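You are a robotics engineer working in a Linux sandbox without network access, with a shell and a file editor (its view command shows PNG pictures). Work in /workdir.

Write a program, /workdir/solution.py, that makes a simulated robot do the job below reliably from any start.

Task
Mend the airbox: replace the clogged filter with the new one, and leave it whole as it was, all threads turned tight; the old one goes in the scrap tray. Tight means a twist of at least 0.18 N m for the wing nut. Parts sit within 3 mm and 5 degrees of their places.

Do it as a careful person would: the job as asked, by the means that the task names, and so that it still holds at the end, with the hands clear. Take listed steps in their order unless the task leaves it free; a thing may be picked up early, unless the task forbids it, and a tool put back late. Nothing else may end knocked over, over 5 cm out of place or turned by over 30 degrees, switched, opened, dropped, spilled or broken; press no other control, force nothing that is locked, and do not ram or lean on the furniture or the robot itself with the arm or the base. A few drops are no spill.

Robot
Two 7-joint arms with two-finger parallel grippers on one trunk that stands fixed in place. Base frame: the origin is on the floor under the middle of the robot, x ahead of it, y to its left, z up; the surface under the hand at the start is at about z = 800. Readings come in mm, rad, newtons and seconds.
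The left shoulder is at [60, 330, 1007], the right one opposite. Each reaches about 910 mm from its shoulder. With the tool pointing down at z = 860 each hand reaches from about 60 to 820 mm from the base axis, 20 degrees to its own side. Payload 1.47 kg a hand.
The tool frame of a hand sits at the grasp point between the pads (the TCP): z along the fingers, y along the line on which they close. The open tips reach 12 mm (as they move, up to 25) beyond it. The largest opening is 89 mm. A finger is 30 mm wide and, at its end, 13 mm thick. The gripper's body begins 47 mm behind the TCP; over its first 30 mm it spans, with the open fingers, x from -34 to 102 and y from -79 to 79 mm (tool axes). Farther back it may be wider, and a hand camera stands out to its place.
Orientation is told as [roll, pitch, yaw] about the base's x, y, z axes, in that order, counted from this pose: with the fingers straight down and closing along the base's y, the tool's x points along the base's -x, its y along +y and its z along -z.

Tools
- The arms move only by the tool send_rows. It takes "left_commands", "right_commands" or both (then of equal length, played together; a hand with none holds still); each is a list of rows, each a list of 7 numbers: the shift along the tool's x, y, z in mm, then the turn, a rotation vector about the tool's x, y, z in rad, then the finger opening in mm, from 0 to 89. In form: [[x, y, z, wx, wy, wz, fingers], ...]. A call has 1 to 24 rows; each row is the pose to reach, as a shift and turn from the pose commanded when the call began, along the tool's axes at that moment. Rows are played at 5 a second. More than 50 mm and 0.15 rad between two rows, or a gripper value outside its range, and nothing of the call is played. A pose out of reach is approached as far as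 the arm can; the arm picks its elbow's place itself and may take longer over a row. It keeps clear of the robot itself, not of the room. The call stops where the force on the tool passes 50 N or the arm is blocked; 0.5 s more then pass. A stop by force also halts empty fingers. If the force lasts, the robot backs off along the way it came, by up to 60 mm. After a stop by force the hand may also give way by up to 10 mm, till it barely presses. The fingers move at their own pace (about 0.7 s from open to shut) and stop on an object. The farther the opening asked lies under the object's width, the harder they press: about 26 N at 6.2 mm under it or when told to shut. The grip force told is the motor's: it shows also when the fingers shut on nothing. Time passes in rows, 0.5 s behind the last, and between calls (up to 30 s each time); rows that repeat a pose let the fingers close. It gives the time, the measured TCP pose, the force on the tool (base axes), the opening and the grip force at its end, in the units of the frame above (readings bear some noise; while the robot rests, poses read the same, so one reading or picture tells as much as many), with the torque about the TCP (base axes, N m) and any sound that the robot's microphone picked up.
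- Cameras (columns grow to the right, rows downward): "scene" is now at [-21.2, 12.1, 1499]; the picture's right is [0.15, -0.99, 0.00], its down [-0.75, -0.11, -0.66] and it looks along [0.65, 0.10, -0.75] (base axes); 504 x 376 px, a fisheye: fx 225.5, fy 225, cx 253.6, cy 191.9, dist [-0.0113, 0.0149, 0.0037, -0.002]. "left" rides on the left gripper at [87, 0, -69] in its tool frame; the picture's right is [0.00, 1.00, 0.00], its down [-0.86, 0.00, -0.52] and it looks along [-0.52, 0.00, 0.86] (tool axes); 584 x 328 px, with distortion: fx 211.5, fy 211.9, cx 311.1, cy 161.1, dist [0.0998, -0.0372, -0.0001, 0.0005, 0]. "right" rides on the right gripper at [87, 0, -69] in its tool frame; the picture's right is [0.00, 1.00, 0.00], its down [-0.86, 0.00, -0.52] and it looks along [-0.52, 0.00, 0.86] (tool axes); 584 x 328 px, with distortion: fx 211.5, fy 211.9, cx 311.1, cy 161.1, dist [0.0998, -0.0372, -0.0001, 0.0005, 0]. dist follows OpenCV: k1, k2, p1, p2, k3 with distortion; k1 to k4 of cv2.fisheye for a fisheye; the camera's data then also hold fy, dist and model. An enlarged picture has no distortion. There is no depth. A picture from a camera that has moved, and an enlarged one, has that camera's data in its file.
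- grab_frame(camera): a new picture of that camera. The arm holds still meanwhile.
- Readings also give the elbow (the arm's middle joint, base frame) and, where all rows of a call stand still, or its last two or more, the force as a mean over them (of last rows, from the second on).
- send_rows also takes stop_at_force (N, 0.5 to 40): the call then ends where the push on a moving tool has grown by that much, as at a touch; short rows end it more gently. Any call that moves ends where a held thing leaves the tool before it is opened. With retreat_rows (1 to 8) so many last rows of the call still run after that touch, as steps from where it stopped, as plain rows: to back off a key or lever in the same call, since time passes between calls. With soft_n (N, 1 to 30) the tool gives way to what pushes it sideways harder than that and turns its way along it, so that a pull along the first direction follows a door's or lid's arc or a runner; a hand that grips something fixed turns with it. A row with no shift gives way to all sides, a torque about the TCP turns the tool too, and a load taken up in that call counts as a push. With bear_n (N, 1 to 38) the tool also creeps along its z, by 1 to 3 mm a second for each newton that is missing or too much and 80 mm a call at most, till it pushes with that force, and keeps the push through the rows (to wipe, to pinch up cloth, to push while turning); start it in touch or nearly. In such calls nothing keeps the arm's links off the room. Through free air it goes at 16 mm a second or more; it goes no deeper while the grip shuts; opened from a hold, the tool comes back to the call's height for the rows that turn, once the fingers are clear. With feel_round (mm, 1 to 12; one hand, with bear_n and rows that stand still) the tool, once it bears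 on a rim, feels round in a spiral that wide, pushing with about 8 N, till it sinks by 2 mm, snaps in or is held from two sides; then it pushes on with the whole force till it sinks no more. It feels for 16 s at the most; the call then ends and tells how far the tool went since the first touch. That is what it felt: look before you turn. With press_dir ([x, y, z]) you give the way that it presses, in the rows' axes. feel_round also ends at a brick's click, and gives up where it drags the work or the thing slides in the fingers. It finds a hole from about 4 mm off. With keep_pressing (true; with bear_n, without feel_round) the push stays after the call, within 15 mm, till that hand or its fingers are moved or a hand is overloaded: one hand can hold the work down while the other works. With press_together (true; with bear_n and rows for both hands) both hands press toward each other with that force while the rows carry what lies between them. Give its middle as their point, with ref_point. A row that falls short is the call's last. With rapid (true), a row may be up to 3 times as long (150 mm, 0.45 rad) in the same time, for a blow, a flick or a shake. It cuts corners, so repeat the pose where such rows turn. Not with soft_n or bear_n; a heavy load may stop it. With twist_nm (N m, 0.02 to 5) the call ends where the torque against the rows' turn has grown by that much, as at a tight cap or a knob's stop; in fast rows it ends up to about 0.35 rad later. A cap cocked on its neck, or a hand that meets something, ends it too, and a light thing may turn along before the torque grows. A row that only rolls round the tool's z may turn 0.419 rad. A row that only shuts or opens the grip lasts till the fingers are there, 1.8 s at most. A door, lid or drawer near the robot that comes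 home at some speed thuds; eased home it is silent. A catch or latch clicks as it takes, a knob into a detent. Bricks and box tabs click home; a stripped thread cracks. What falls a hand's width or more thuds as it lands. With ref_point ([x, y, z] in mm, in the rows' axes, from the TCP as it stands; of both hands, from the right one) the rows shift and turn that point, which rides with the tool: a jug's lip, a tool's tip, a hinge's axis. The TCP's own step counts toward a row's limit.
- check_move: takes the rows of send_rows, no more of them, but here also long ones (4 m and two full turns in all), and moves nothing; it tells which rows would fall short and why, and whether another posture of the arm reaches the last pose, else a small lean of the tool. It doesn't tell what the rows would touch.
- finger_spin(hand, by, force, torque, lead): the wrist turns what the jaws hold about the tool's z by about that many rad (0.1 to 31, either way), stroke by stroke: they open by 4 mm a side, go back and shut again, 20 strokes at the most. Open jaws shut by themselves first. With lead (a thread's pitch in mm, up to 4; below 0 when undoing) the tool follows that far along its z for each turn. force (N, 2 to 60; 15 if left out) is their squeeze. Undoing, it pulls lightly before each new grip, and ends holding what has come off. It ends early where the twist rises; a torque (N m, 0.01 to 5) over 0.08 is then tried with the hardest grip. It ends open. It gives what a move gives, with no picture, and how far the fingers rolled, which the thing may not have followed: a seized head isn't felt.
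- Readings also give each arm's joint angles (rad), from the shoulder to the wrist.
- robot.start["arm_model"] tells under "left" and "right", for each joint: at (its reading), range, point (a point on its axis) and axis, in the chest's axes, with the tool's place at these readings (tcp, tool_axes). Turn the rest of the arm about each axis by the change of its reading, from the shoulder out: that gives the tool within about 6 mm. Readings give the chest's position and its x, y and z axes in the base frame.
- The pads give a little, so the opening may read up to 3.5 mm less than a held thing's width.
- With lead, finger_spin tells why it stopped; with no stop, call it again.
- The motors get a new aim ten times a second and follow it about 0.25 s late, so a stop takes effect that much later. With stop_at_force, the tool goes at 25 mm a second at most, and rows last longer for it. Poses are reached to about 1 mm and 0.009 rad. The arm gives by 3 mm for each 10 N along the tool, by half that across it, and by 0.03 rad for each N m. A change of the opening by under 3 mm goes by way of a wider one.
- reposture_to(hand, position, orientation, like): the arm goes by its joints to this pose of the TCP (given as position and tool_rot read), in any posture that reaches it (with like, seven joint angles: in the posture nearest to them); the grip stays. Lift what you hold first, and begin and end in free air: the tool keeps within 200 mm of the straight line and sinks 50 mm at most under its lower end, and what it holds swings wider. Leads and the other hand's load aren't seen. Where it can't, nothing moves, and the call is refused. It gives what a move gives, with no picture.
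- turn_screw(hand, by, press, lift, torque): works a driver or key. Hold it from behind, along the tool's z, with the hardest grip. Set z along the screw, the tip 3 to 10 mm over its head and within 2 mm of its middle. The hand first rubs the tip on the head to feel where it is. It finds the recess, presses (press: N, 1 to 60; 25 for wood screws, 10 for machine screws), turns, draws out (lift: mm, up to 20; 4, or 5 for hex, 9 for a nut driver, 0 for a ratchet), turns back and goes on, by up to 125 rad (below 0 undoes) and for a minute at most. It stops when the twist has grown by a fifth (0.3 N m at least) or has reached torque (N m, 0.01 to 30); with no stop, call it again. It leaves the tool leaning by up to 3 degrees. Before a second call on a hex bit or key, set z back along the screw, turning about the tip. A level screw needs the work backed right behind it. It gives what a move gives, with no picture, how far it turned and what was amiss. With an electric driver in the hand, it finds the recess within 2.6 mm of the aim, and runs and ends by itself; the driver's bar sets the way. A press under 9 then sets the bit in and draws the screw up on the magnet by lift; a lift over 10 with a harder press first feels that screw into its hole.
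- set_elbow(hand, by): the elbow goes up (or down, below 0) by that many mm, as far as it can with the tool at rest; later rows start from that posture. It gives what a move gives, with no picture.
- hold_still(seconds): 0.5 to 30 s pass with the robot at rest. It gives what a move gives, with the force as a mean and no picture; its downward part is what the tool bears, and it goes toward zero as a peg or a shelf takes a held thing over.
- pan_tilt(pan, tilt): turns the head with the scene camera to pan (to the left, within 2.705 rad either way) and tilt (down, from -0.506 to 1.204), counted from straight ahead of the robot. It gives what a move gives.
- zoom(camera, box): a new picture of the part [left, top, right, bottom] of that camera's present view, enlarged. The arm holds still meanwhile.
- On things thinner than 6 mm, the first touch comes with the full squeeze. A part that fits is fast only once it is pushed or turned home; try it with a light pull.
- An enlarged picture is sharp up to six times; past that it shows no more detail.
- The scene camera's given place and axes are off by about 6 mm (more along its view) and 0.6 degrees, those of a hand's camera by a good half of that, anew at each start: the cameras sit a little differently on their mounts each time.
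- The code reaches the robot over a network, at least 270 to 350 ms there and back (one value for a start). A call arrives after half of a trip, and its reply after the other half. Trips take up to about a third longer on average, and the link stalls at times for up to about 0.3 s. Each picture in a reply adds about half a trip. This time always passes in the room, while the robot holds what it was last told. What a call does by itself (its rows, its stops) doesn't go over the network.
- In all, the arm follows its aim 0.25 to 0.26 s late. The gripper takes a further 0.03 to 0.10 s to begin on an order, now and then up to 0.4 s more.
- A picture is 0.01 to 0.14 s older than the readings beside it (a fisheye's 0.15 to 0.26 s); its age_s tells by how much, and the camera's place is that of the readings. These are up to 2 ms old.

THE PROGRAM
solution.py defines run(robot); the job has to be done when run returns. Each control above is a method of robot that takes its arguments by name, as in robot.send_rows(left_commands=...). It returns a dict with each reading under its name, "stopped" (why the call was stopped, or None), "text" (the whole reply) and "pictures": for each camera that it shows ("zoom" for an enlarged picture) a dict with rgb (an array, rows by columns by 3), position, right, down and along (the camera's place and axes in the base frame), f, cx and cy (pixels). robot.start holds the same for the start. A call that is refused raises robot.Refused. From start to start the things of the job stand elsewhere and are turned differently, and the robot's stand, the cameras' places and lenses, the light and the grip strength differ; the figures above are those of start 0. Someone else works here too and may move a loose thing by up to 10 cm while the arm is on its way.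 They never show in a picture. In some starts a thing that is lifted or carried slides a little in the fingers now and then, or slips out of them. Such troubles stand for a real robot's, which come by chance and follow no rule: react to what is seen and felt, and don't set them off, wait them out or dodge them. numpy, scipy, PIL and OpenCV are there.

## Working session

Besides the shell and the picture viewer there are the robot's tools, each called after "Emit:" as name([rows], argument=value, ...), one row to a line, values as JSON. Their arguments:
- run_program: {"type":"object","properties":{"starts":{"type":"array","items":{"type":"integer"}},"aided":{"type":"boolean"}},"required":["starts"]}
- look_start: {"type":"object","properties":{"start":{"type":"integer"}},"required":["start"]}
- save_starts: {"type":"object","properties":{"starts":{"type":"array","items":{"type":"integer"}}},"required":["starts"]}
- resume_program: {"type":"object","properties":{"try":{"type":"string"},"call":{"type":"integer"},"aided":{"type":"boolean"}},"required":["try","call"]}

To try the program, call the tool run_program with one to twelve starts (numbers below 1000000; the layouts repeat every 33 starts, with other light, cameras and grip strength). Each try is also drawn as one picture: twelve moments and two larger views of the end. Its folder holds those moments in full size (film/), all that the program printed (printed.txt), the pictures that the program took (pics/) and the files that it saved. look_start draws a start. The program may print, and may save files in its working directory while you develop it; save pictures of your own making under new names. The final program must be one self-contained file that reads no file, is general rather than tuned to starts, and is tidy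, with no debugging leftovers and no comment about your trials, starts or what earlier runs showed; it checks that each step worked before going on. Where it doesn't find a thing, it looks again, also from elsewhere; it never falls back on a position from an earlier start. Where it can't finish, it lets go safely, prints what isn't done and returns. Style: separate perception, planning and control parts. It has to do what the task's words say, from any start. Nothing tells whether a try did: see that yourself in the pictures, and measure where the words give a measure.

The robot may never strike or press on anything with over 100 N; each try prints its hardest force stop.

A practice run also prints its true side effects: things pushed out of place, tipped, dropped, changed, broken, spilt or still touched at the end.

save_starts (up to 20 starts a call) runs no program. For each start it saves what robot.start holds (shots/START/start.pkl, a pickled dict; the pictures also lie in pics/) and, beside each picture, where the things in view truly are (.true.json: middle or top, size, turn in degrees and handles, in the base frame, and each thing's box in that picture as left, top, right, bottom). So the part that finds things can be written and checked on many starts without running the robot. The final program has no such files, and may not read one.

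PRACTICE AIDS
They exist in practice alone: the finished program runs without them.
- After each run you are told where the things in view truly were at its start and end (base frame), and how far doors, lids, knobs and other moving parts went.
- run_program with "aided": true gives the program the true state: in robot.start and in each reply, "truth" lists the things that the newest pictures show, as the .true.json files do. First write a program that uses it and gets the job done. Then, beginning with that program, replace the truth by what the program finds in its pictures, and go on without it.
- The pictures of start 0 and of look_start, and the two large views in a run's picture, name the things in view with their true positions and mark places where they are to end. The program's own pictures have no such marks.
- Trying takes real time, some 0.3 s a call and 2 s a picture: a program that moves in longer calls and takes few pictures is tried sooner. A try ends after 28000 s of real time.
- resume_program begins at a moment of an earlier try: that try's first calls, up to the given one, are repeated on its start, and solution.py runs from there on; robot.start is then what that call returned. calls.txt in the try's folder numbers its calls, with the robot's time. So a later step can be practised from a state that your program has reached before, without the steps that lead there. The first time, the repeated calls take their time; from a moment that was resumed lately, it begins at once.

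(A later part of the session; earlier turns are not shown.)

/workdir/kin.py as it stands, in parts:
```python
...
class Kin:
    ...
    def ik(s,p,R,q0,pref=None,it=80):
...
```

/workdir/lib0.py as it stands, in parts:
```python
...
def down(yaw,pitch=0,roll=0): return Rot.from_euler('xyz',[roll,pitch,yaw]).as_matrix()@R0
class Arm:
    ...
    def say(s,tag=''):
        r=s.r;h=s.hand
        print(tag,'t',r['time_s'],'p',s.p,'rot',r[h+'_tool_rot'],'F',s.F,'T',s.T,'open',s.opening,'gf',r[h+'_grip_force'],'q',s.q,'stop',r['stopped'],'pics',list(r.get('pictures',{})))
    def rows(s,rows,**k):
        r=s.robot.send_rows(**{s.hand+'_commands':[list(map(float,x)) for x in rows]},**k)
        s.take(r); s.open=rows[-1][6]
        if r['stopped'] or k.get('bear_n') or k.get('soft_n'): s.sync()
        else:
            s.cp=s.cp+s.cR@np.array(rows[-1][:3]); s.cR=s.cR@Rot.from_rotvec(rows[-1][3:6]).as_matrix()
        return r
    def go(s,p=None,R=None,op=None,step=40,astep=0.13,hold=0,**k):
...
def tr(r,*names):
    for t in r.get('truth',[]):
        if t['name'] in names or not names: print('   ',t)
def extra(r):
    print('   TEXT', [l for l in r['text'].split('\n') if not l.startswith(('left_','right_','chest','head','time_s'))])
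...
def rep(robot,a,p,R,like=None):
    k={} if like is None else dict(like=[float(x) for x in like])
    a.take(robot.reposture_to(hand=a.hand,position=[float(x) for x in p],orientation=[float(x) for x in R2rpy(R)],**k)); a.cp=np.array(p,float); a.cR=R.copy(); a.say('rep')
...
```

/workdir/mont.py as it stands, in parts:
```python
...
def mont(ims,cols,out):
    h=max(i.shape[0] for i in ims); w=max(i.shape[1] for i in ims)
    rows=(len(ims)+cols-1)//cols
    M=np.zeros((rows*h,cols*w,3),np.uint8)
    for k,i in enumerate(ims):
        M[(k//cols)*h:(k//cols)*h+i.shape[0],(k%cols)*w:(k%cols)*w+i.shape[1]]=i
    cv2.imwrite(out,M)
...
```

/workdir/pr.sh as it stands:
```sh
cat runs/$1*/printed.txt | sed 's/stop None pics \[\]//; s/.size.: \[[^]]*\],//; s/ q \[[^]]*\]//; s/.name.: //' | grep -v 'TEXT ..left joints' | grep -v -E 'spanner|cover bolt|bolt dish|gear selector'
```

```bash
cd /workdir && bash pr.sh 018 | cut -c1-200
```

```text
begin t 87.3 p [651.5 127.1 962.6] rot [0.003, 0.002, -2.357] F [ 0.1 -0.5 -0.6] T [0.03 0.03 0.01] open 14.5 gf 25.4 
    {'wing nut', 'centre': [651.0, 128.0, 946.0],  'yaw': 26.0, 'tilt': 0, 'foot_top_z': [937.0, 955.0]}
rep t 88.3 p [649.8 126.7 956.4] rot [0.003, 0.002, -2.357] F [-0.8 -0.2  0.1] T [ 0.04 -0.06 -0.02] open 14.5 gf 25.6 
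    {'wing nut', 'centre': [650.0, 127.0, 939.0],  'yaw': 26.0, 'tilt': 0, 'foot_top_z': [929.0, 948.0]}
touch (0, 0) t 91.1 p [651.1 127.3 941. ] rot [0.003, 0.002, -2.357] F [ 0.1 -0.2  0.1] T [-0.01 -0.01  0.01] open 14.5 gf 26.2 stop stopped in row 10 (left hand): the force on the tool changed by as 
    {'wing nut', 'centre': [651.0, 127.0, 923.0],  'yaw': 27.0, 'tilt': 0, 'foot_top_z': [914.0, 932.0]}
rep t 94.7 p [651.9 127.  955.5] rot [0.0, 0.001, -2.358] F [ 0.3  0.3 -0.3] T [-0.03  0.01  0.01] open 14.5 gf 25.3 
    {'wing nut', 'centre': [652.0, 128.0, 937.0],  'yaw': 27.0, 'tilt': 0, 'foot_top_z': [928.0, 947.0]}
touch (1.5, 0) t 96.8 p [651.5 127.8 947.3] rot [0.0, -0.001, -2.358] F [-0.2 -1.  -0.4] T [-0.01  0.03 -0.01] open 14.5 gf 26.2 stop stopped in row 7 (left hand): the force on the tool changed by as 
    {'wing nut', 'centre': [652.0, 127.0, 929.0],  'yaw': 27.0, 'tilt': 0, 'foot_top_z': [920.0, 938.0]}
rep t 98.9 p [651.1 129.8 956.5] rot [0.002, 0.001, -2.358] F [-0.6  0.4 -0.5] T [ 0.01 -0.02  0.02] open 14.5 gf 25.9 
    {'wing nut', 'centre': [650.0, 130.0, 938.0],  'yaw': 27.0, 'tilt': 1, 'foot_top_z': [929.0, 947.0]}
touch (0, 2.5) t 100.8 p [650.7 129.9 948.5] rot [0.0, -0.001, -2.358] F [-0.3 -0.8  0.5] T [-0.01  0.    0.04] open 14.5 gf 25.7 stop stopped in row 6 (left hand): the force on the tool changed by as
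    {'wing nut', 'centre': [650.0, 129.0, 930.0],  'yaw': 27.0, 'tilt': 0, 'foot_top_z': [921.0, 939.0]}
rep t 102.9 p [646.2 128.1 955.5] rot [0.0, 0.001, -2.358] F [-0.5  1.2  0.5] T [ 0.    0.   -0.02] open 14.5 gf 25.6 
    {'wing nut', 'centre': [646.0, 127.0, 938.0],  'yaw': 27.0, 'tilt': 1, 'foot_top_z': [929.0, 947.0]}
touch (-3.5, 0) t 104.9 p [648.7 127.8 948.2] rot [0.0, 0.001, -2.358] F [-0.1 -0.1  0.9] T [-0.01  0.02  0.05] open 14.5 gf 26.0 stop stopped in row 6 (left hand): the force on the tool changed by as
    {'wing nut', 'centre': [647.0, 127.0, 930.0],  'yaw': 27.0, 'tilt': 1, 'foot_top_z': [921.0, 939.0]}
rep t 106.9 p [649.7 125.1 956.3] rot [0.0, 0.001, -2.358] F [0.9 0.4 0.1] T [ 0.02  0.   -0.01] open 14.5 gf 26.0 
    {'wing nut', 'centre': [650.0, 125.0, 938.0],  'yaw': 27.0, 'tilt': 1, 'foot_top_z': [929.0, 947.0]}
touch (0, -1.5) t 109.0 p [650.  125.9 947.5] rot [0.0, 0.001, -2.358] F [ 0.   1.  -0.3] T [ 0.   -0.03 -0.03] open 14.5 gf 25.7 stop stopped in row 7 (left hand): the force on the tool changed by as
    {'wing nut', 'centre': [650.0, 126.0, 929.0],  'yaw': 27.0, 'tilt': 0, 'foot_top_z': [920.0, 938.0]}
rep t 111.0 p [651.8 127.5 956. ] rot [0.0, 0.001, -2.358] F [ 0.2  1.  -0.3] T [-0.02 -0.04  0.  ] open 14.5 gf 26.1 
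    {'wing nut', 'centre': [650.0, 127.0, 937.0],  'yaw': 27.0, 'tilt': 0, 'foot_top_z': [928.0, 946.0]}
touch (0, 0) t 113.6 p [651.2 126.9 940.8] rot [0.002, 0.001, -2.358] F [ 0.9 -0.1  0.5] T [ 0.01 -0.08  0.01] open 14.5 gf 25.6 stop stopped in row 9 (left hand): the force on the tool changed by as 
    {'wing nut', 'centre': [651.0, 127.0, 923.0],  'yaw': 27.0, 'tilt': 0, 'foot_top_z': [914.0, 932.0]}
turned t 116.8 p [650.6 126.8 940.5] rot [-0.005, 0.0, 0.785] F [-1.3 -0.9  3.3] T [0.01 0.07 0.05] open 14.5 gf 26.1 
    {'wing nut', 'centre': [651.0, 127.0, 922.0],  'yaw': -153.0, 'tilt': 0, 'foot_top_z': [913.0, 931.0]}
pull t 118.3 p [650.6 126.8 940.5] rot [-0.005, 0.002, 0.785] F [-1.5 -1.2 -0.9] T [-0.08 -0.02  0.03] open 14.5 gf 25.9 
    {'wing nut', 'centre': [651.0, 127.0, 922.0],  'yaw': -153.0, 'tilt': 0, 'foot_top_z': [913.0, 931.0]}
back t 122.5 p [649.7 128.8 937.3] rot [-0.003, -0.002, -2.35] F [ 0.3 -0.5  0. ] T [0.   0.   0.01] open 45.4 gf 0.1 
turned t 126.5 p [651.5 127.7 938.5] rot [-0.005, -0.003, 0.786] F [-2.4  0.7  5. ] T [0.01 0.09 0.03] open 14.7 gf 25.7 
    {'wing nut', 'centre': [651.0, 127.0, 922.0],  'yaw': 27.0, 'tilt': 0, 'foot_top_z': [913.0, 931.0]}
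pull t 127.9 p [651.4 127.8 938.6] rot [-0.005, -0.003, 0.786] F [ 3.  -1.   0.4] T [-0.03  0.    0.04] open 14.7 gf 26.1 
    {'wing nut', 'centre': [651.0, 127.0, 922.0],  'yaw': 27.0, 'tilt': 0, 'foot_top_z': [913.0, 931.0]}
back t 131.7 p [649.5 128.  937. ] rot [0.002, 0.002, -2.349] F [ 0.7  1.2 -0.4] T [ 0.05  0.01 -0.02] open 45.6 gf 0.1 
turned t 136.3 p [650.6 128.6 939.1] rot [0.004, 0.0, 0.783] F [5.4 0.6 2.5] T [ 0.03 -0.15  0.  ] open 14.7 gf 26.0 
    {'wing nut', 'centre': [651.0, 127.0, 921.0],  'yaw': -152.0, 'tilt': 0, 'foot_top_z': [912.0, 930.0]}
back t 139.7 p [648.7 128.2 938.8] rot [-0.007, -0.002, -2.353] F [ 0.5 -0.1  0.8] T [ 0.   -0.04 -0.01] open 45.5 gf 0.0 
turned t 143.3 p [650.5 127.9 938.3] rot [0.003, -0.002, 0.782] F [3.6 2.6 0.6] T [ 0.   -0.17  0.05] open 14.5 gf 25.7 
    {'wing nut', 'centre': [651.0, 127.0, 921.0],  'yaw': 28.0, 'tilt': 0, 'foot_top_z': [912.0, 930.0]}
back t 146.5 p [647.3 127.7 936.2] rot [-0.008, 0.001, -2.356] F [ 1.2 -0.5  0.5] T [ 0.04 -0.01  0.01] open 45.7 gf 0.1 
turned t 150.1 p [651.7 128.9 936.8] rot [0.001, -0.001, 0.78] F [ 5.9 -0.2 -0.2] T [ 0.02 -0.21 -0.01] open 14.8 gf 26.1 
    {'wing nut', 'centre': [651.0, 127.0, 920.0],  'yaw': -152.0, 'tilt': 0, 'foot_top_z': [911.0, 929.0]}
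back t 153.3 p [650.6 125.8 935.4] rot [-0.003, -0.006, -2.352] F [ 0.1 -0.3  0.5] T [ 0.02 -0.01  0.  ] open 45.5 gf 0.0 
turned t 156.7 p [651.5 127.8 935.1] rot [0.003, 0.0, 0.782] F [4.9 2.7 0.5] T [ 0.01 -0.19  0.01] open 14.7 gf 26.0 
    {'wing nut', 'centre': [651.0, 127.0, 920.0],  'yaw': 28.0, 'tilt': 0, 'foot_top_z': [911.0, 929.0]}
back t 160.0 p [649.4 127.3 934.8] rot [-0.007, -0.001, -2.355] F [-0.6 -0.6  1.1] T [-0.06  0.01  0.01] open 45.7 gf 0.1 
turned t 163.6 p [650.6 128.1 935.8] rot [0.004, -0.005, 0.781] F [ 5.1 -0.9 -0.3] T [-0.05 -0.14  0.02] open 14.8 gf 25.7 
    {'wing nut', 'centre': [651.0, 127.0, 919.0],  'yaw': -152.0, 'tilt': 0, 'foot_top_z': [910.0, 928.0]}
back t 166.8 p [648.5 126.8 935.3] rot [-0.01, -0.007, -2.356] F [0.2 0.5 0.6] T [-0.02 -0.03 -0.02] open 45.7 gf 0.0 
turned t 170.4 p [650.8 128.  935.8] rot [-0.003, -0.007, 0.783] F [ 6.   1.6 -0.2] T [ 0.   -0.24  0.  ] open 14.7 gf 25.5 
    {'wing nut', 'centre': [651.0, 127.0, 919.0],  'yaw': 29.0, 'tilt': 0, 'foot_top_z': [910.0, 928.0]}
back t 173.6 p [648.7 127.6 934.1] rot [-0.009, -0.004, -2.35] F [-0.8  0.2  0.9] T [ 0.01 -0.01  0.06] open 46.1 gf 0.0 
turned t 177.2 p [650.5 128.  934. ] rot [0.003, -0.003, 0.777] F [5.2 0.3 0.4] T [-0.01 -0.18  0.01] open 15.0 gf 26.0 
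    {'wing nut', 'centre': [651.0, 127.0, 918.0],  'yaw': -151.0, 'tilt': 0, 'foot_top_z': [909.0, 927.0]}
back t 180.5 p [650.8 127.  935. ] rot [-0.002, -0.003, -2.35] F [-0.2  0.3 -0.1] T [-0.02 -0.02  0.  ] open 45.9 gf 0.1 
turned t 184.1 p [650.1 127.7 933.9] rot [0.002, -0.001, 0.778] F [4.1 0.8 0. ] T [-0.02 -0.19  0.01] open 15.1 gf 25.6 
    {'wing nut', 'centre': [651.0, 127.0, 918.0],  'yaw': 29.0, 'tilt': 0, 'foot_top_z': [909.0, 927.0]}
back t 187.7 p [650.3 125.7 934.5] rot [-0.007, 0.001, -2.356] F [ 0.6  0.1 -0.5] T [ 0.02 -0.02  0.01] open 46.1 gf 0.1 
turned t 191.3 p [652.1 128.2 933.5] rot [0.002, -0.002, 0.781] F [3.8 1.3 0.4] T [ 0.03 -0.15  0.01] open 14.7 gf 25.8 
    {'wing nut', 'centre': [651.0, 127.0, 917.0],  'yaw': -150.0, 'tilt': 0, 'foot_top_z': [908.0, 926.0]}
back t 194.3 p [649.2 128.7 933.2] rot [-0.008, -0.007, -2.352] F [0.6 0.7 0. ] T [ 0.    0.   -0.01] open 46.0 gf 0.0 
turned t 197.7 p [651.  127.8 932.8] rot [-0.002, -0.001, 0.779] F [ 6.8 -1.   0.3] T [ 0.   -0.17  0.04] open 14.8 gf 25.7 
    {'wing nut', 'centre': [651.0, 127.0, 917.0],  'yaw': 30.0, 'tilt': 0, 'foot_top_z': [908.0, 926.0]}
back t 201.1 p [647.  126.5 932.5] rot [-0.005, -0.004, -2.351] F [ 0.4 -0.1 -1.1] T [0.01 0.04 0.01] open 45.7 gf 0.1 
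turned t 203.8 p [649.3 127.8 933.9] rot [0.0, -0.008, 2.857] F [-0.2  0.2  0.6] T [-0.11  0.   -0.04] open 15.1 gf 25.8 stop stopped in row 6 (left hand): the torque grew by the amount asked; the com
    {'wing nut', 'centre': [651.0, 127.0, 917.0],  'yaw': -2.0, 'tilt': 0, 'foot_top_z': [908.0, 926.0]}
more t 205.5 p [649.2 127.9 933.9] rot [0.0, -0.009, 2.806] F [ 0.3 -0.3  0.1] T [-0.06 -0.01  0.01] open 15.1 gf 25.8 
    {'wing nut', 'centre': [651.0, 127.0, 917.0],  'yaw': -3.0, 'tilt': 0, 'foot_top_z': [908.0, 926.0]}
more t 207.3 p [649.3 127.8 933.9] rot [-0.001, -0.005, 2.758] F [ 0.3  0.1 -0.4] T [ 0.03 -0.06  0.09] open 15.1 gf 25.6 
    {'wing nut', 'centre': [651.0, 127.0, 917.0],  'yaw': -4.0, 'tilt': 0, 'foot_top_z': [908.0, 926.0]}
more t 209.1 p [649.3 127.8 933.9] rot [-0.006, -0.007, 2.709] F [-0.3  1.3  0.7] T [ 0.08 -0.07  0.16] open 15.1 gf 26.2 
    {'wing nut', 'centre': [651.0, 127.0, 917.0],  'yaw': -6.0, 'tilt': 0, 'foot_top_z': [908.0, 926.0]}
more t 210.9 p [649.4 128.  933.9] rot [0.0, -0.002, 2.661] F [-0.5  0.   1. ] T [0.08 0.03 0.15] open 15.1 gf 25.4 
    {'wing nut', 'centre': [651.0, 127.0, 917.0],  'yaw': -9.0, 'tilt': 0, 'foot_top_z': [908.0, 926.0]}
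more t 212.7 p [649.5 127.9 933.9] rot [-0.003, -0.01, 2.614] F [-2.5  2.5  1.3] T [ 0.11 -0.08  0.18] open 15.1 gf 25.9 
    {'wing nut', 'centre': [651.0, 127.0, 917.0],  'yaw': -11.0, 'tilt': 0, 'foot_top_z': [908.0, 926.0]}
more t 214.6 p [649.5 127.9 933.9] rot [-0.003, -0.006, 2.565] F [-1.8  3.2  0.8] T [ 0.21 -0.08  0.18] open 15.1 gf 26.2 
    {'wing nut', 'centre': [651.0, 127.0, 917.0],  'yaw': -14.0, 'tilt': 0, 'foot_top_z': [908.0, 926.0]}
more t 216.4 p [649.6 127.9 933.9] rot [-0.007, -0.007, 2.516] F [ 0.8  0.4 -0.9] T [ 0.12 -0.05  0.12] open 15.1 gf 26.0 
    {'wing nut', 'centre': [651.0, 127.0, 917.0],  'yaw': -17.0, 'tilt': 0, 'foot_top_z': [908.0, 926.0]}
more t 218.2 p [649.7 128.  933.9] rot [-0.001, -0.006, 2.465] F [-1.3 -0.3  0.8] T [ 0.06 -0.14  0.18] open 15.3 gf 25.9 
    {'wing nut', 'centre': [651.0, 127.0, 917.0],  'yaw': -19.0, 'tilt': 0, 'foot_top_z': [908.0, 926.0]}
open t 220.8 p [649.7 128.1 933.8] rot [0.0, -0.008, 2.455] F [ 0.  -0.2  1. ] T [ 0.01 -0.02  0.01] open 46.0 gf 0.1 
    {'wing nut', 'centre': [651.0, 127.0, 917.0],  'yaw': -19.0, 'tilt': 0, 'foot_top_z': [908.0, 926.0]}
```

```bash
cd /workdir && cat > exp.py <<'EOF'
def run(robot):
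    a=Arm(robot,'left')
    K=Kin(robot.start['arm_model']['left'],np.array(robot.start['chest position']))
    c=np.array([650.5,127.3,0])
    p=c+[0,0,980]; R=down(np.radians(225))
    q,e=K.ik(p,R,[0.3,0.5,0,1.5,0,1.0,1]); rep(robot,a,p,R,q)
    a.go(c+[0,0,934],op=46,hold=1); a.say('down')
    a.go(op=0,hold=1); a.say('grip')
    for k in range(6):
        a.rows([[0,0,0,0,0,-0.13,0]]*6); a.say('loosen'); tr(a.r,'wing nut')
    for k in range(40):
        a.rows([[0,0,0,0,0,0.12,0]]*7); a.say('tighten'); tr(a.r,'wing nut'); extra(a.r)
        if abs(a.T[2])>1.6: break
        if k==24:
            a.rows([[0,0,0,0,0,0,46]]+[[0,0,0,0,0,-np.pi*k/8,46] for k in range(1,9)]); a.say('back'); a.go(op=0,hold=1)
    a.go(op=46); a.say('open');  tr(a.r,'wing nut')
EOF
cat lib0.py kin.py exp.py > solution.py
```

```text
(no output)
```

Emit:
run_program(starts=[0], aided=true)

```text
start 0: the program ran to its end; ended at 117 s after 52 calls; force stops 0; side effects: none; picture: runs/019_start0/film.png
truly, at the start (base frame, mm): new filter middle [788.0, 101.0, 829.0], turned -101.0 degrees; grey airbox cover middle [651.0, 127.0, 870.0], turned -135.0 degrees; wing nut middle [651.0, 127.0, 917.0], turned -135.0 degrees; scrap tray top [528.0, -10.0, 804.0], turned -137.0 degrees; scrap tray middle [528.0, -10.0, 815.0], turned -137.0 degrees
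truly, at the end (base frame, mm): new filter middle [788.0, 101.0, 829.0], turned -101.0 degrees; grey airbox cover middle [650.0, 127.0, 869.0], turned -134.0 degrees; wing nut middle [651.0, 127.0, 917.0], turned 57.0 degrees; scrap tray top [528.0, -10.0, 804.0], turned -137.0 degrees; scrap tray middle [528.0, -10.0, 815.0], turned -137.0 degrees; bolt dish middle [972.0, 95.0, 821.0], turned -135.0 degrees; cover bolt middle [921.0, -133.0, 938.0], turned -135.0 degrees; cover bolt middle [820.0, -226.0, 938.0], turned -135.0 degrees; gear selector star middle [864.0, -214.0, 913.0], turned to 0.0 degrees (shut 0.0, open 216.0); spanner middle [683.0, -279.0, 803.0], turned -43.0 degrees
truly, parts that move: gear selector star turns from 0 (shut) to 216 (open) degrees: 0 at the start, 0 to 0 on the way, 0 at the end
foot_top_z': [908.0, 926.0]}
   TEXT ["left joints allow a turn about the tool's z of: [4.189, -2.443]"]
tighten t 105.7 p [643.4 122.9 933.4] rot [-0.005, -0.01, -2.744] F [-17.8  -1.2   0.5] T [0.04 0.18 0.79] open 29.8 gf 26.2 q [ 0.321  0.555  0.024  1.375 -0.009  1.225  0.744] stop None pics []
    {'name': 'wing nut', 'centre': [651.0, 127.0, 917.0], 'size': [37.0, 15.0, 18.0], 'yaw': 82.0, 'tilt': 0, 'foot_top_z': [908.0, 926.0]}
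   TEXT ["left joints allow a turn about the tool's z of: [4.014, -2.443]"]
tighten t 107.9 p [641.5 121.6 932.4] rot [-0.006, -0.012, -2.861] F [-22.2  -0.4   3.6] T [0.08 0.21 0.77] open 30.9 gf 26.2 q [ 0.309  0.55   0.044  1.384 -0.021  1.223  0.635] stop None pics []
    {'name': 'wing nut', 'centre': [651.0, 127.0, 917.0], 'size': [37.0, 15.0, 18.0], 'yaw': 81.0, 'tilt': 0, 'foot_top_z': [908.0, 926.0]}
   TEXT ["left joints allow a turn about the tool's z of: [4.014, -2.618]"]
tighten t 110.1 p [639.5 121.  933.1] rot [-0.007, -0.024, -2.997] F [-24.3  -1.1   0.1] T [-0.05  0.51  0.45] open 24.8 gf 26.1 q [ 0.295  0.552  0.068  1.379 -0.031  1.236  0.511] stop None pics []
    {'name': 'wing nut', 'centre': [651.0, 127.0, 917.0], 'size': [37.0, 15.0, 18.0], 'yaw': 72.0, 'tilt': 0, 'foot_top_z': [908.0, 926.0]}
   TEXT ["left joints allow a turn about the tool's z of: [3.84, -2.793]"]
tighten t 112.3 p [639.4 122.5 932.7] rot [-0.003, -0.03, -3.113] F [-31.3   3.   14.1] T [0.19 0.46 0.48] open 24.5 gf 25.8 q [ 0.278  0.557  0.087  1.372 -0.04   1.246  0.394] stop None pics []
    {'name': 'wing nut', 'centre': [651.0, 127.0, 917.0], 'size': [37.0, 15.0, 18.0], 'yaw': 64.0, 'tilt': 0, 'foot_top_z': [908.0, 926.0]}
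   TEXT ["left joints allow a turn about the tool's z of: [3.665, -2.967]"]
tighten t 114.4 p [638.6 123.8 933. ] rot [-0.003, -0.03, 3.048] F [-30.5   3.   -0.3] T [0.02 0.49 0.51] open 24.5 gf 26.0 q [ 0.264  0.553  0.106  1.379 -0.054  1.243  0.279] stop None pics []
    {'name': 'wing nut', 'centre': [651.0, 127.0, 917.0], 'size': [37.0, 15.0, 18.0], 'yaw': 58.0, 'tilt': 0, 'foot_top_z': [908.0, 926.0]}
   TEXT ["left joints allow a turn about the tool's z of: [3.665, -2.967]"]
open t 116.5 p [638.6 123.5 933.2] rot [-0.009, -0.028, 3.052] F [-0.1  0.6  0.2] T [-0.01 -0.01  0.  ] open 46.0 gf 0.1 q [ 0.267  0.55   0.103  1.381 -0.058  1.244  0.286] stop None pics []
    {'name': 'wing nut', 'centre': [651.0, 127.0, 917.0], 'size': [37.0, 15.0, 18.0], 'yaw': 57.0, 'tilt': 0, 'foot_top_z': [908.0, 926.0]}
```

```bash
cd /workdir && bash pr.sh 019 | cut -c1-200
```

```text
rep t 4.9 p [650.9 126.1 978.9] rot [0.0, -0.001, -2.353] F [ 0.1 -0.4 -0.4] T [0.03 0.02 0.01] open 88.9 gf 0.1 
down t 6.3 p [649.7 124.  934.5] rot [0.0, 0.0, -2.355] F [ 0.  -0.8 -0.2] T [ 0.01  0.04 -0.06] open 45.8 gf 0.1 
grip t 7.8 p [649.2 125.3 934.9] rot [-0.003, -0.002, -2.353] F [-2.7  1.2  1. ] T [0.07 0.06 0.02] open 15.0 gf 26.1 
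loosen t 9.8 p [649.5 125.2 934.9] rot [-0.005, -0.002, -2.226] F [0.9 0.1 1.2] T [-0.05  0.02 -0.04] open 15.0 gf 26.2 
    {'wing nut', 'centre': [651.0, 127.0, 917.0],  'yaw': -128.0, 'tilt': 0, 'foot_top_z': [908.0, 926.0]}
loosen t 11.8 p [649.5 125.  934.9] rot [0.004, 0.005, -2.097] F [ 2.6 -2.5  0.5] T [-0.03 -0.03 -0.02] open 15.0 gf 25.7 
    {'wing nut', 'centre': [651.0, 127.0, 917.0],  'yaw': -121.0, 'tilt': 0, 'foot_top_z': [908.0, 926.0]}
loosen t 13.8 p [649.1 125.1 936.1] rot [0.002, -0.006, -1.967] F [ 1.7 -2.5  0. ] T [-0.03  0.01 -0.02] open 15.0 gf 26.1 
    {'wing nut', 'centre': [651.0, 127.0, 917.0],  'yaw': -114.0, 'tilt': 0, 'foot_top_z': [908.0, 926.0]}
loosen t 15.8 p [649.3 125.  936.2] rot [0.002, -0.003, -1.84] F [ 2.6 -2.4 -0.5] T [-0.06  0.   -0.02] open 15.0 gf 25.7 
    {'wing nut', 'centre': [651.0, 127.0, 917.0],  'yaw': -107.0, 'tilt': 0, 'foot_top_z': [908.0, 926.0]}
loosen t 17.9 p [649.6 124.9 936.2] rot [0.002, -0.002, -1.71] F [-0.1 -3.5 -0.3] T [-0.11 -0.05 -0.01] open 15.0 gf 26.0 
    {'wing nut', 'centre': [651.0, 127.0, 917.0],  'yaw': -100.0, 'tilt': 0, 'foot_top_z': [908.0, 926.0]}
loosen t 19.8 p [649.9 126.6 935.6] rot [0.004, -0.003, -1.584] F [ 3.3 -4.3  0.2] T [-0.12 -0.1  -0.03] open 15.0 gf 25.5 
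    {'wing nut', 'centre': [651.0, 127.0, 917.0],  'yaw': -92.0, 'tilt': 0, 'foot_top_z': [908.0, 926.0]}
tighten t 22.1 p [649.7 126.6 935.6] rot [0.004, -0.001, -1.696] F [ 1.7 -3.5 -0.2] T [-0.13 -0.06  0.01] open 15.0 gf 26.2 
    {'wing nut', 'centre': [651.0, 127.0, 917.0],  'yaw': -99.0, 'tilt': 0, 'foot_top_z': [908.0, 926.0]}
tighten t 24.3 p [649.4 126.8 935.5] rot [0.003, -0.004, -1.818] F [ 2.6 -3.4  0.9] T [-0.05  0.02 -0.01] open 15.0 gf 25.7 
    {'wing nut', 'centre': [651.0, 127.0, 917.0],  'yaw': -106.0, 'tilt': 0, 'foot_top_z': [908.0, 926.0]}
tighten t 26.5 p [650.2 125.  934.1] rot [0.001, -0.005, -1.934] F [ 0.6 -3.3 -0.1] T [-0.07  0.04  0.02] open 15.0 gf 26.0 
    {'wing nut', 'centre': [651.0, 127.0, 917.0],  'yaw': -112.0, 'tilt': 0, 'foot_top_z': [908.0, 926.0]}
tighten t 28.7 p [650.  125.2 934.1] rot [0.001, -0.003, -2.057] F [-0.4 -2.9  0. ] T [-0.01  0.04  0.03] open 15.0 gf 25.9 
    {'wing nut', 'centre': [651.0, 127.0, 917.0],  'yaw': -119.0, 'tilt': 0, 'foot_top_z': [908.0, 926.0]}
tighten t 30.9 p [649.8 125.3 934.1] rot [0.002, -0.001, -2.173] F [-1.8 -1.1  1.7] T [-0.01  0.07  0.  ] open 15.0 gf 26.3 
    {'wing nut', 'centre': [651.0, 127.0, 917.0],  'yaw': -125.0, 'tilt': 0, 'foot_top_z': [908.0, 926.0]}
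tighten t 33.1 p [649.1 125.9 934.4] rot [0.001, -0.003, -2.298] F [-1.7 -2.5  2.8] T [-0.02  0.09  0.05] open 15.0 gf 25.9 
    {'wing nut', 'centre': [651.0, 127.0, 917.0],  'yaw': -130.0, 'tilt': 0, 'foot_top_z': [908.0, 926.0]}
tighten t 35.3 p [648.8 126.9 934.3] rot [-0.001, -0.005, -2.412] F [-2.3 -1.1  2.1] T [-0.04  0.07  0.  ] open 15.0 gf 25.1 
    {'wing nut', 'centre': [651.0, 127.0, 917.0],  'yaw': -130.0, 'tilt': 0, 'foot_top_z': [908.0, 926.0]}
tighten t 37.5 p [649.3 127.3 934.2] rot [-0.001, -0.002, -2.537] F [-1.5 -0.8  2.5] T [-0.04 -0.05  0.01] open 15.0 gf 25.9 
    {'wing nut', 'centre': [651.0, 127.0, 917.0],  'yaw': -131.0, 'tilt': 0, 'foot_top_z': [908.0, 926.0]}
tighten t 39.7 p [649.1 127.2 934.2] rot [0.0, -0.001, -2.653] F [ 3.4 -1.3  0.8] T [ 0.03 -0.1   0.07] open 15.0 gf 25.4 
    {'wing nut', 'centre': [651.0, 127.0, 917.0],  'yaw': -136.0, 'tilt': 0, 'foot_top_z': [908.0, 926.0]}
tighten t 41.9 p [649.  127.3 934.1] rot [0.003, 0.003, -2.774] F [ 1.8 -2.8  2.2] T [-0.07 -0.08  0.02] open 15.0 gf 26.2 
    {'wing nut', 'centre': [651.0, 127.0, 917.0],  'yaw': -141.0, 'tilt': 0, 'foot_top_z': [908.0, 926.0]}
tighten t 44.1 p [649.  127.4 934.1] rot [0.004, 0.003, -2.895] F [ 2.3 -1.7  2.2] T [-0.02 -0.03  0.09] open 15.0 gf 26.4 
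    {'wing nut', 'centre': [651.0, 127.0, 917.0],  'yaw': -147.0, 'tilt': 0, 'foot_top_z': [908.0, 926.0]}
tighten t 46.3 p [649.  127.3 934.1] rot [-0.002, 0.003, -3.013] F [ 0.5 -0.6  0.1] T [-0.04  0.    0.08] open 15.0 gf 25.8 
    {'wing nut', 'centre': [651.0, 127.0, 917.0],  'yaw': -154.0, 'tilt': 0, 'foot_top_z': [908.0, 926.0]}
tighten t 48.5 p [649.1 127.4 934.1] rot [0.0, -0.002, -3.135] F [ 0.6 -2.6  0.4] T [-0.09  0.01  0.11] open 15.0 gf 25.6 
    {'wing nut', 'centre': [651.0, 127.0, 917.0],  'yaw': -160.0, 'tilt': 0, 'foot_top_z': [908.0, 926.0]}
tighten t 50.7 p [649.1 127.4 934.1] rot [0.0, 0.0, 3.031] F [ 1.5 -3.2  0.6] T [ 0.04 -0.04  0.08] open 15.0 gf 25.7 
    {'wing nut', 'centre': [651.0, 127.0, 917.0],  'yaw': -167.0, 'tilt': 0, 'foot_top_z': [908.0, 926.0]}
tighten t 53.7 p [649.2 127.4 934.1] rot [-0.001, -0.002, 2.907] F [-0.7 -0.5  0.2] T [0.   0.04 0.09] open 15.0 gf 25.7 
    {'wing nut', 'centre': [651.0, 127.0, 917.0],  'yaw': -174.0, 'tilt': 0, 'foot_top_z': [908.0, 926.0]}
tighten t 55.9 p [649.2 127.4 934.1] rot [0.0, -0.002, 2.793] F [-0.7  0.3  1.2] T [ 0.07 -0.05  0.13] open 15.0 gf 25.5 
    {'wing nut', 'centre': [651.0, 127.0, 917.0],  'yaw': 180.0, 'tilt': 0, 'foot_top_z': [908.0, 926.0]}
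tighten t 58.1 p [649.2 127.4 934.1] rot [-0.001, -0.001, 2.672] F [ 0.3 -1.6 -0.2] T [0.07 0.06 0.11] open 15.0 gf 25.8 
    {'wing nut', 'centre': [651.0, 127.0, 917.0],  'yaw': 173.0, 'tilt': 0, 'foot_top_z': [908.0, 926.0]}
tighten t 60.3 p [649.2 127.4 934.1] rot [-0.002, -0.002, 2.555] F [-3.3  2.6  0.6] T [ 0.03 -0.08  0.16] open 15.0 gf 25.9 
    {'wing nut', 'centre': [651.0, 127.0, 917.0],  'yaw': 167.0, 'tilt': 0, 'foot_top_z': [908.0, 926.0]}
tighten t 62.5 p [649.2 127.4 934. ] rot [-0.002, -0.006, 2.433] F [-2.3  3.5  0.8] T [ 0.05 -0.17  0.26] open 15.0 gf 25.5 
    {'wing nut', 'centre': [651.0, 127.0, 917.0],  'yaw': 160.0, 'tilt': 0, 'foot_top_z': [908.0, 926.0]}
tighten t 64.7 p [649.3 127.4 934. ] rot [0.001, -0.005, 2.312] F [-2.4  1.1 -0.9] T [-0.02 -0.18  0.34] open 14.7 gf 26.0 
    {'wing nut', 'centre': [651.0, 127.0, 917.0],  'yaw': 153.0, 'tilt': 0, 'foot_top_z': [908.0, 926.0]}
tighten t 67.6 p [649.7 127.5 934.8] rot [0.004, -0.001, 2.193] F [-1.8  0.9  1.9] T [0.08 0.1  0.27] open 14.7 gf 26.0 
    {'wing nut', 'centre': [651.0, 127.0, 917.0],  'yaw': 146.0, 'tilt': 0, 'foot_top_z': [908.0, 926.0]}
tighten t 69.8 p [649.7 127.4 934.8] rot [0.0, -0.006, 2.081] F [-1.9  2.4  3.6] T [0.14 0.18 0.42] open 14.7 gf 25.6 
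    {'wing nut', 'centre': [651.0, 127.0, 917.0],  'yaw': 140.0, 'tilt': 0, 'foot_top_z': [908.0, 926.0]}
tighten t 72.0 p [649.8 127.3 934.8] rot [0.003, -0.007, 1.958] F [-4.4  4.4  2.9] T [-0.07 -0.11  0.44] open 14.7 gf 25.2 
    {'wing nut', 'centre': [651.0, 127.0, 917.0],  'yaw': 134.0, 'tilt': 0, 'foot_top_z': [908.0, 926.0]}
tighten t 74.2 p [649.8 127.3 934.7] rot [0.001, -0.005, 1.843] F [-5.7  3.5  2.7] T [0.08 0.21 0.59] open 14.7 gf 26.2 
    {'wing nut', 'centre': [651.0, 127.0, 917.0],  'yaw': 127.0, 'tilt': 0, 'foot_top_z': [908.0, 926.0]}
tighten t 76.5 p [649.8 127.3 934.7] rot [0.006, -0.002, 1.723] F [-4.2  3.8  1.5] T [0.3  0.28 0.65] open 15.6 gf 26.0 
    {'wing nut', 'centre': [651.0, 127.0, 917.0],  'yaw': 120.0, 'tilt': 0, 'foot_top_z': [908.0, 926.0]}
back t 79.7 p [649.2 127.1 934. ] rot [-0.001, -0.001, -1.43] F [ 0.1 -0.3 -0.6] T [-0.04 -0.01  0.02] open 46.0 gf 0.1 
tighten t 83.6 p [649.7 127.2 933.7] rot [0.002, -0.002, -1.539] F [ 2.3 -1.7  0. ] T [0.11 0.   0.57] open 15.6 gf 26.3 
    {'wing nut', 'centre': [651.0, 127.0, 917.0],  'yaw': 114.0, 'tilt': 0, 'foot_top_z': [908.0, 926.0]}
tighten t 85.8 p [649.7 127.2 933.8] rot [0.002, -0.004, -1.652] F [ 1.4 -0.9 -0.3] T [-0.15 -0.09  0.61] open 15.6 gf 26.1 
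    {'wing nut', 'centre': [651.0, 127.0, 917.0],  'yaw': 107.0, 'tilt': 0, 'foot_top_z': [908.0, 926.0]}
tighten t 88.1 p [650.9 127.4 933.8] rot [0.004, -0.002, -1.774] F [ 0.5 -1.5 -0.1] T [-0.08 -0.03  0.71] open 16.2 gf 25.9 
    {'wing nut', 'centre': [651.0, 127.0, 917.0],  'yaw': 101.0, 'tilt': 0, 'foot_top_z': [908.0, 926.0]}
tighten t 90.3 p [650.9 127.3 933.9] rot [-0.001, -0.003, -1.889] F [-4.6  0.5  0.1] T [-0.38 -0.02  0.87] open 16.3 gf 25.7 
    {'wing nut', 'centre': [651.0, 127.0, 917.0],  'yaw': 95.0, 'tilt': 0, 'foot_top_z': [908.0, 926.0]}
tighten t 92.5 p [651.  127.1 933.9] rot [0.0, -0.005, -2.004] F [-4.9 -1.  -1.1] T [0.18 0.1  0.94] open 18.0 gf 25.3 
    {'wing nut', 'centre': [651.0, 127.0, 917.0],  'yaw': 91.0, 'tilt': 0, 'foot_top_z': [908.0, 926.0]}
tighten t 94.7 p [650.4 126.3 933.6] rot [0.004, -0.001, -2.125] F [-4.7 -0.5  0. ] T [0.25 0.06 1.03] open 19.5 gf 25.5 
    {'wing nut', 'centre': [651.0, 127.0, 917.0],  'yaw': 86.0, 'tilt': 0, 'foot_top_z': [908.0, 926.0]}
tighten t 96.9 p [649.  125.8 932.8] rot [-0.003, -0.003, -2.257] F [-3.7 -1.9 -0.2] T [0.01 0.04 0.86] open 21.7 gf 25.1 
    {'wing nut', 'centre': [651.0, 127.0, 917.0],  'yaw': 84.0, 'tilt': 0, 'foot_top_z': [908.0, 926.0]}
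tighten t 99.1 p [649.  124.4 934.3] rot [-0.001, -0.006, -2.376] F [-9.6  0.3  0.7] T [0.07 0.09 0.85] open 24.7 gf 25.4 
    {'wing nut', 'centre': [651.0, 127.0, 917.0],  'yaw': 84.0, 'tilt': 0, 'foot_top_z': [908.0, 926.0]}
tighten t 101.3 p [647.7 123.6 933.7] rot [-0.004, -0.01, -2.5] F [-12.   -1.7  -0.3] T [-0.03  0.12  0.86] open 26.1 gf 26.0 
    {'wing nut', 'centre': [651.0, 127.0, 917.0],  'yaw': 83.0, 'tilt': 0, 'foot_top_z': [908.0, 926.0]}
tighten t 103.5 p [645.  122.3 933.3] rot [-0.002, -0.009, -2.621] F [-13.4  -1.4  -0.7] T [0.04 0.19 0.77] open 28.0 gf 25.8 
    {'wing nut', 'centre': [651.0, 127.0, 917.0],  'yaw': 82.0, 'tilt': 0, 'foot_top_z': [908.0, 926.0]}
tighten t 105.7 p [643.4 122.9 933.4] rot [-0.005, -0.01, -2.744] F [-17.8  -1.2   0.5] T [0.04 0.18 0.79] open 29.8 gf 26.2 
    {'wing nut', 'centre': [651.0, 127.0, 917.0],  'yaw': 82.0, 'tilt': 0, 'foot_top_z': [908.0, 926.0]}
tighten t 107.9 p [641.5 121.6 932.4] rot [-0.006, -0.012, -2.861] F [-22.2  -0.4   3.6] T [0.08 0.21 0.77] open 30.9 gf 26.2 
    {'wing nut', 'centre': [651.0, 127.0, 917.0],  'yaw': 81.0, 'tilt': 0, 'foot_top_z': [908.0, 926.0]}
tighten t 110.1 p [639.5 121.  933.1] rot [-0.007, -0.024, -2.997] F [-24.3  -1.1   0.1] T [-0.05  0.51  0.45] open 24.8 gf 26.1 
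    {'wing nut', 'centre': [651.0, 127.0, 917.0],  'yaw': 72.0, 'tilt': 0, 'foot_top_z': [908.0, 926.0]}
tighten t 112.3 p [639.4 122.5 932.7] rot [-0.003, -0.03, -3.113] F [-31.3   3.   14.1] T [0.19 0.46 0.48] open 24.5 gf 25.8 
    {'wing nut', 'centre': [651.0, 127.0, 917.0],  'yaw': 64.0, 'tilt': 0, 'foot_top_z': [908.0, 926.0]}
tighten t 114.4 p [638.6 123.8 933. ] rot [-0.003, -0.03, 3.048] F [-30.5   3.   -0.3] T [0.02 0.49 0.51] open 24.5 gf 26.0 
    {'wing nut', 'centre': [651.0, 127.0, 917.0],  'yaw': 58.0, 'tilt': 0, 'foot_top_z': [908.0, 926.0]}
open t 116.5 p [638.6 123.5 933.2] rot [-0.009, -0.028, 3.052] F [-0.1  0.6  0.2] T [-0.01 -0.01  0.  ] open 46.0 gf 0.1 
    {'wing nut', 'centre': [651.0, 127.0, 917.0],  'yaw': 57.0, 'tilt': 0, 'foot_top_z': [908.0, 926.0]}
```

```bash
cd /workdir && grep -i -E "sound|crack|click|thud" runs/019_start0/printed.txt | head; cat > tab2.py <<'EOF'
import json,glob,pickle,numpy as np
for s in range(33):
    th={}
    for c in ['scene','left','right']:
        for t in json.load(open(f'shots/{s}/pics/000_{c}.true.json'))['things']:
            if 'centre' in t: th.setdefault(t['name'],t)
    d=pickle.load(open(f'shots/{s}/start.pkl','rb'))
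    o=f'{s:2d} '
    for n in ['grey airbox cover','new filter','scrap tray']:
        if n in th:
            c=np.array(th[n]['centre'][:2]); o+=f"{n[:5]} {c[0]:4.0f},{c[1]:4.0f} L{np.hypot(*(c-[60,330])):4.0f} R{np.hypot(*(c-[60,-330])):4.0f} | "
        else: o+=' '*30+'| '
    print(o,np.round(d['left_position']),np.round(d['right_position']),d['head pan, tilt'],d['chest position'])
EOF
python3 tab2.py
```

```text
 0 grey   651, 127 L 625 R 747 | new f  788, 101 L 763 R 846 | scrap  528, -10 L 578 R 567 |  [ 418.  271. 1122.] [ 386.  -68. 1194.] [0.148, 0.855] [-0.7, 0.5, 1007.6]
 1 grey   544,  21 L 574 R 598 | new f  598, 169 L 562 R 734 | scrap  407,-161 L 601 R 386 |  [ 367.  135. 1196.] [ 360. -153. 1190.] [-0.072, 0.934] [0.5, 0.5, 1006.0]
 2 grey   544,  21 L 574 R 598 | new f  705, 102 L 684 R 776 | scrap  406,-138 L 582 R 396 |  [ 344.  188. 1126.] [ 376. -113. 1175.] [-0.115, 0.93] [0.8, 0.3, 1006.7]
 3 grey   615,  92 L 604 R 697 | new f  743, 217 L 692 R 875 | scrap  517,-102 L 629 R 511 |  [ 391.  249. 1105.] [ 367. -138. 1165.] [0.033, 0.853] [0.5, -0.0, 1007.2]
 4 grey   520, 350 L 460 R 821 | new f  622, 446 L 574 R 958 |                               |  [ 355.  457. 1130.] [ 316.   54. 1203.] [0.73, 0.682] [0.2, -1.2, 1005.8]
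 5 grey   370, 350 L 311 R 747 | new f  386, 476 L 357 R 869 | scrap  431, 198 L 394 R 645 |  [ 295.  446. 1200.] [ 315.   55. 1155.] [0.503, 0.923] [0.1, 0.4, 1006.9]
 6 grey   651, 127 L 625 R 747 | new f  880, 203 L 830 R 978 | scrap  496, -27 L 564 R 531 |  [ 329.  211. 1135.] [ 370. -128. 1130.] [0.456, 0.546] [0.0, -0.5, 1007.3]
 7 grey   470, 450 L 427 R 881 | new f  583, 507 L 552 R 987 | scrap  451, 257 L 398 R 705 |  [ 400.  502. 1112.] [ 391.   36. 1080.] [0.89, 0.648] [-0.6, 0.0, 1006.9]
 8 grey   580,  57 L 587 R 648 | new f  712, 155 L 675 R 813 | scrap  470,-119 L 608 R 461 |  [ 346.  181. 1149.] [ 372. -116. 1173.] [-0.192, 0.944] [-0.1, -1.1, 1007.8]
 9 grey   651, 127 L 625 R 747 | new f  734, 241 L 680 R 883 | scrap  556, -42 L 620 R 574 |  [ 314.  235. 1195.] [ 388.  -60. 1177.] [0.091, 0.829] [-0.4, 0.9, 1008.1]
10 grey   580,  57 L 587 R 648 | new f  632, 166 L 595 R 757 | scrap  527,-116 L 646 R 514 |  [ 353.  168. 1194.] [ 379. -104. 1175.] [-0.038, 0.871] [0.5, 0.5, 1007.8]
11 grey   615,  92 L 604 R 697 | new f  684, 217 L 634 R 830 | scrap  527, -69 L 614 R 535 |  [ 335.  205. 1140.] [ 384.  -77. 1122.] [-0.007, 0.878] [0.1, -0.4, 1007.4]
12 grey   370, 350 L 311 R 747 | new f  572, 433 L 522 R 919 | scrap  388, 156 L 371 R 586 |  [ 417.  462. 1108.] [ 389.   52. 1116.] [1.014, 1.201] [-0.7, -0.1, 1006.9]
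13 grey   615,  92 L 604 R 697 | new f  804, 153 L 765 R 887 | scrap  542,-126 L 664 R 523 |  [ 353.  168. 1151.] [ 376. -112. 1174.] [-0.091, 0.894] [-0.5, -0.2, 1007.0]
14 grey   580, -14 L 623 R 608 | new f  688, 103 L 668 R 763 | scrap  456,-119 L 599 R 449 |  [ 361.  152. 1164.] [ 367. -138. 1158.] [-0.412, 0.935] [-0.7, -0.1, 1005.9]
15 grey   580, -14 L 623 R 608 | new f  723,   7 L 737 R 744 | scrap  511,-158 L 664 R 483 |  [ 359.  158. 1147.] [ 334. -202. 1124.] [-0.319, 0.969] [-1.4, 0.1, 1006.9]
16 grey   544, -49 L 615 R 560 | new f  640,  24 L 656 R 679 | scrap  471,-204 L 674 R 430 |  [ 365.  140. 1173.] [ 328. -213. 1139.] [-0.621, 0.571] [-1.0, 0.5, 1006.7]
17 grey   615,  92 L 604 R 697 | new f  731, 238 L 677 R 879 | scrap  527, -82 L 623 R 529 |  [ 322.  221. 1154.] [ 379.  -98. 1120.] [0.021, 0.846] [0.8, -1.3, 1006.5]
18 grey   615,  92 L 604 R 697 | new f  734, 191 L 688 R 852 | scrap  463, -75 L 571 R 477 |  [ 376.  269. 1128.] [ 382.  -88. 1127.] [-0.024, 1.009] [0.2, 0.9, 1007.0]
19 grey   544,  92 L 539 R 642 | new f  647,  31 L 659 R 689 | scrap  456,-101 L 585 R 457 |  [ 354.  171. 1175.] [ 373. -119. 1109.] [-0.056, 0.909] [-0.4, -2.0, 1006.8]
20 grey   544, -49 L 615 R 560 | new f  670, 140 L 639 R 770 | scrap  468,-263 L 720 R 413 |  [ 369.  131. 1134.] [ 345. -185. 1181.] [-0.527, 0.653] [-0.3, 0.8, 1006.6]
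21 grey   544,  21 L 574 R 598 | new f  670,  91 L 655 R 741 | scrap  460,-187 L 654 R 425 |  [ 354.  166. 1205.] [ 341. -192. 1167.] [0.194, 0.766] [0.3, -0.9, 1007.3]
22 grey   651, -85 L 722 R 640 | new f  706,  59 L 701 R 754 |                               |  [ 371.  123. 1106.] [ 347. -183. 1206.] [-0.527, 0.604] [-0.1, -0.6, 1007.2]
23 grey   580, -14 L 623 R 608 | new f  716, -44 L 755 R 716 | scrap  505,-211 L 701 R 461 |  [ 379.   99. 1157.] [ 419. -264. 1118.] [-0.641, 0.977] [-0.1, -0.8, 1007.5]
24 grey   615,  92 L 604 R 697 | new f  697,  22 L 708 R 728 | scrap  517, -91 L 621 R 516 |  [ 362.  151. 1109.] [ 375. -113. 1154.] [-0.049, 0.976] [0.6, -1.1, 1006.9]
25 grey   615,  21 L 635 R 657 | new f  731,  86 L 714 R 789 | scrap  574,-175 L 721 R 537 |  [ 359.  156. 1206.] [ 374. -120. 1145.] [0.054, 0.906] [0.2, 0.4, 1007.2]
26 grey   615,  92 L 604 R 697 | new f  784, 121 L 754 R 853 | scrap  493, -78 L 595 R 501 |  [ 348.  180. 1112.] [ 369. -128. 1179.] [0.126, 0.894] [-0.5, -0.4, 1007.7]
27 grey   370, 350 L 311 R 747 | new f  368, 519 L 361 R 903 | scrap  381, 125 L 381 R 557 |  [ 344.  354. 1148.] [ 320.   17. 1175.] [0.618, 0.972] [0.7, 0.7, 1007.5]
28 grey   580, -85 L 665 R 575 | new f  810,  59 L 797 R 845 |                               |  [ 380.   91. 1206.] [ 330. -210. 1201.] [-0.286, 0.737] [-0.1, -0.7, 1006.2]
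29 grey   580, -14 L 623 R 608 | new f  719, 167 L 679 R 825 | scrap  511,-184 L 684 R 474 |  [ 360.  154. 1143.] [ 352. -174. 1124.] [-0.017, 0.846] [0.9, 0.4, 1007.8]
30 grey   615,  21 L 635 R 657 | new f  735,  71 L 723 R 785 |                               |  [ 362.  151. 1194.] [ 343. -188. 1194.] [-0.103, 0.808] [-0.4, 0.3, 1007.3]
31 grey   615,  21 L 635 R 657 | new f  764,  33 L 764 R 792 | scrap  425,-100 L 564 R 431 |  [ 369.  131. 1124.] [ 372. -122. 1110.] [-0.562, 1.03] [-0.0, 0.6, 1007.2]
32 grey   370, 350 L 311 R 747 | new f  452, 553 L 451 R 966 | scrap  440, 173 L 411 R 630 |  [ 372.  522. 1149.] [ 391.   10. 1139.] [0.674, 0.894] [-1.1, -0.6, 1007.2]
```

```bash
cd /workdir && cat mont.py; ls runs/004_start0 runs/005_start0 runs/009_start0 runs/012_start0 runs/013_start0 | grep png | tr '\n' ' '; python3 -c "
import cv2,glob
from mont import mont
fs=['runs/016_start0/n%d.png'%i for i in range(5)]+['runs/016_start0/n3_full.png']
mont([cv2.imread(f) for f in fs],2,'v/a.png')"
```

```text
import cv2,numpy as np,sys,pickle
def mont(ims,cols,out):
    h=max(i.shape[0] for i in ims); w=max(i.shape[1] for i in ims)
    rows=(len(ims)+cols-1)//cols
    M=np.zeros((rows*h,cols*w,3),np.uint8)
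    for k,i in enumerate(ims):
        M[(k//cols)*h:(k//cols)*h+i.shape[0],(k%cols)*w:(k%cols)*w+i.shape[1]]=i
    cv2.imwrite(out,M)
if __name__=='__main__':
  for a in (0,12,24):
    ims=[]
    for s in range(a,min(a+12,33)):
        d=pickle.load(open(f'shots/{s}/start.pkl','rb'))
        im=d['pictures']['scene']['rgb'][:,:,::-1].copy()
        im=cv2.resize(im[60:280,130:380],None,fx=2,fy=2,interpolation=cv2.INTER_CUBIC)
        cv2.putText(im,str(s),(5,20),0,0.7,(0,255,0),2)
        ims.append(im)
    mont(ims,4,f'v/scene{a}.png')
a0.png a0_full.png a1.png a1_full.png a2.png a2_full.png a3.png a3_full.png a4.png a4_full.png f0.png f0_full.png f1.png f1_full.png film.png s0.png s0_full.png a0.png a0_full.png a1.png a1_full.png a2.png a2_full.png a3.png a3_full.png film.png film.png z00.png z00_full.png z01.png z01_full.png z02.png z02_full.png z03.png z03_full.png z04.png z04_full.png z05.png z05_full.png z06.png z06_full.png z07.png z07_full.png z08.png z08_full.png z09.png z09_full.png z10.png z10_full.png z11.png z11_full.png z12.png z12_full.png z13.png z13_full.png z14.png z14_full.png z15.png z15_full.png z16.png z16_full.png z17.png z17_full.png z18.png z18_full.png z19.png z19_full.png z20.png z20_full.png z21.png z21_full.png z22.png z22_full.png z23.png z23_full.png z24.png z24_full.png c0.png c0_full.png c1.png c1_full.png film.png n0.png n0_full.png r0.png r0_full.png s0.png s0_full.png b0.png b0_full.png b1.png b1_full.png film.png o0.png o0_full.png o1.png o1_full.png s0.png s0_full.png u0.png u0_full.png u1.png u1_full.png 
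```

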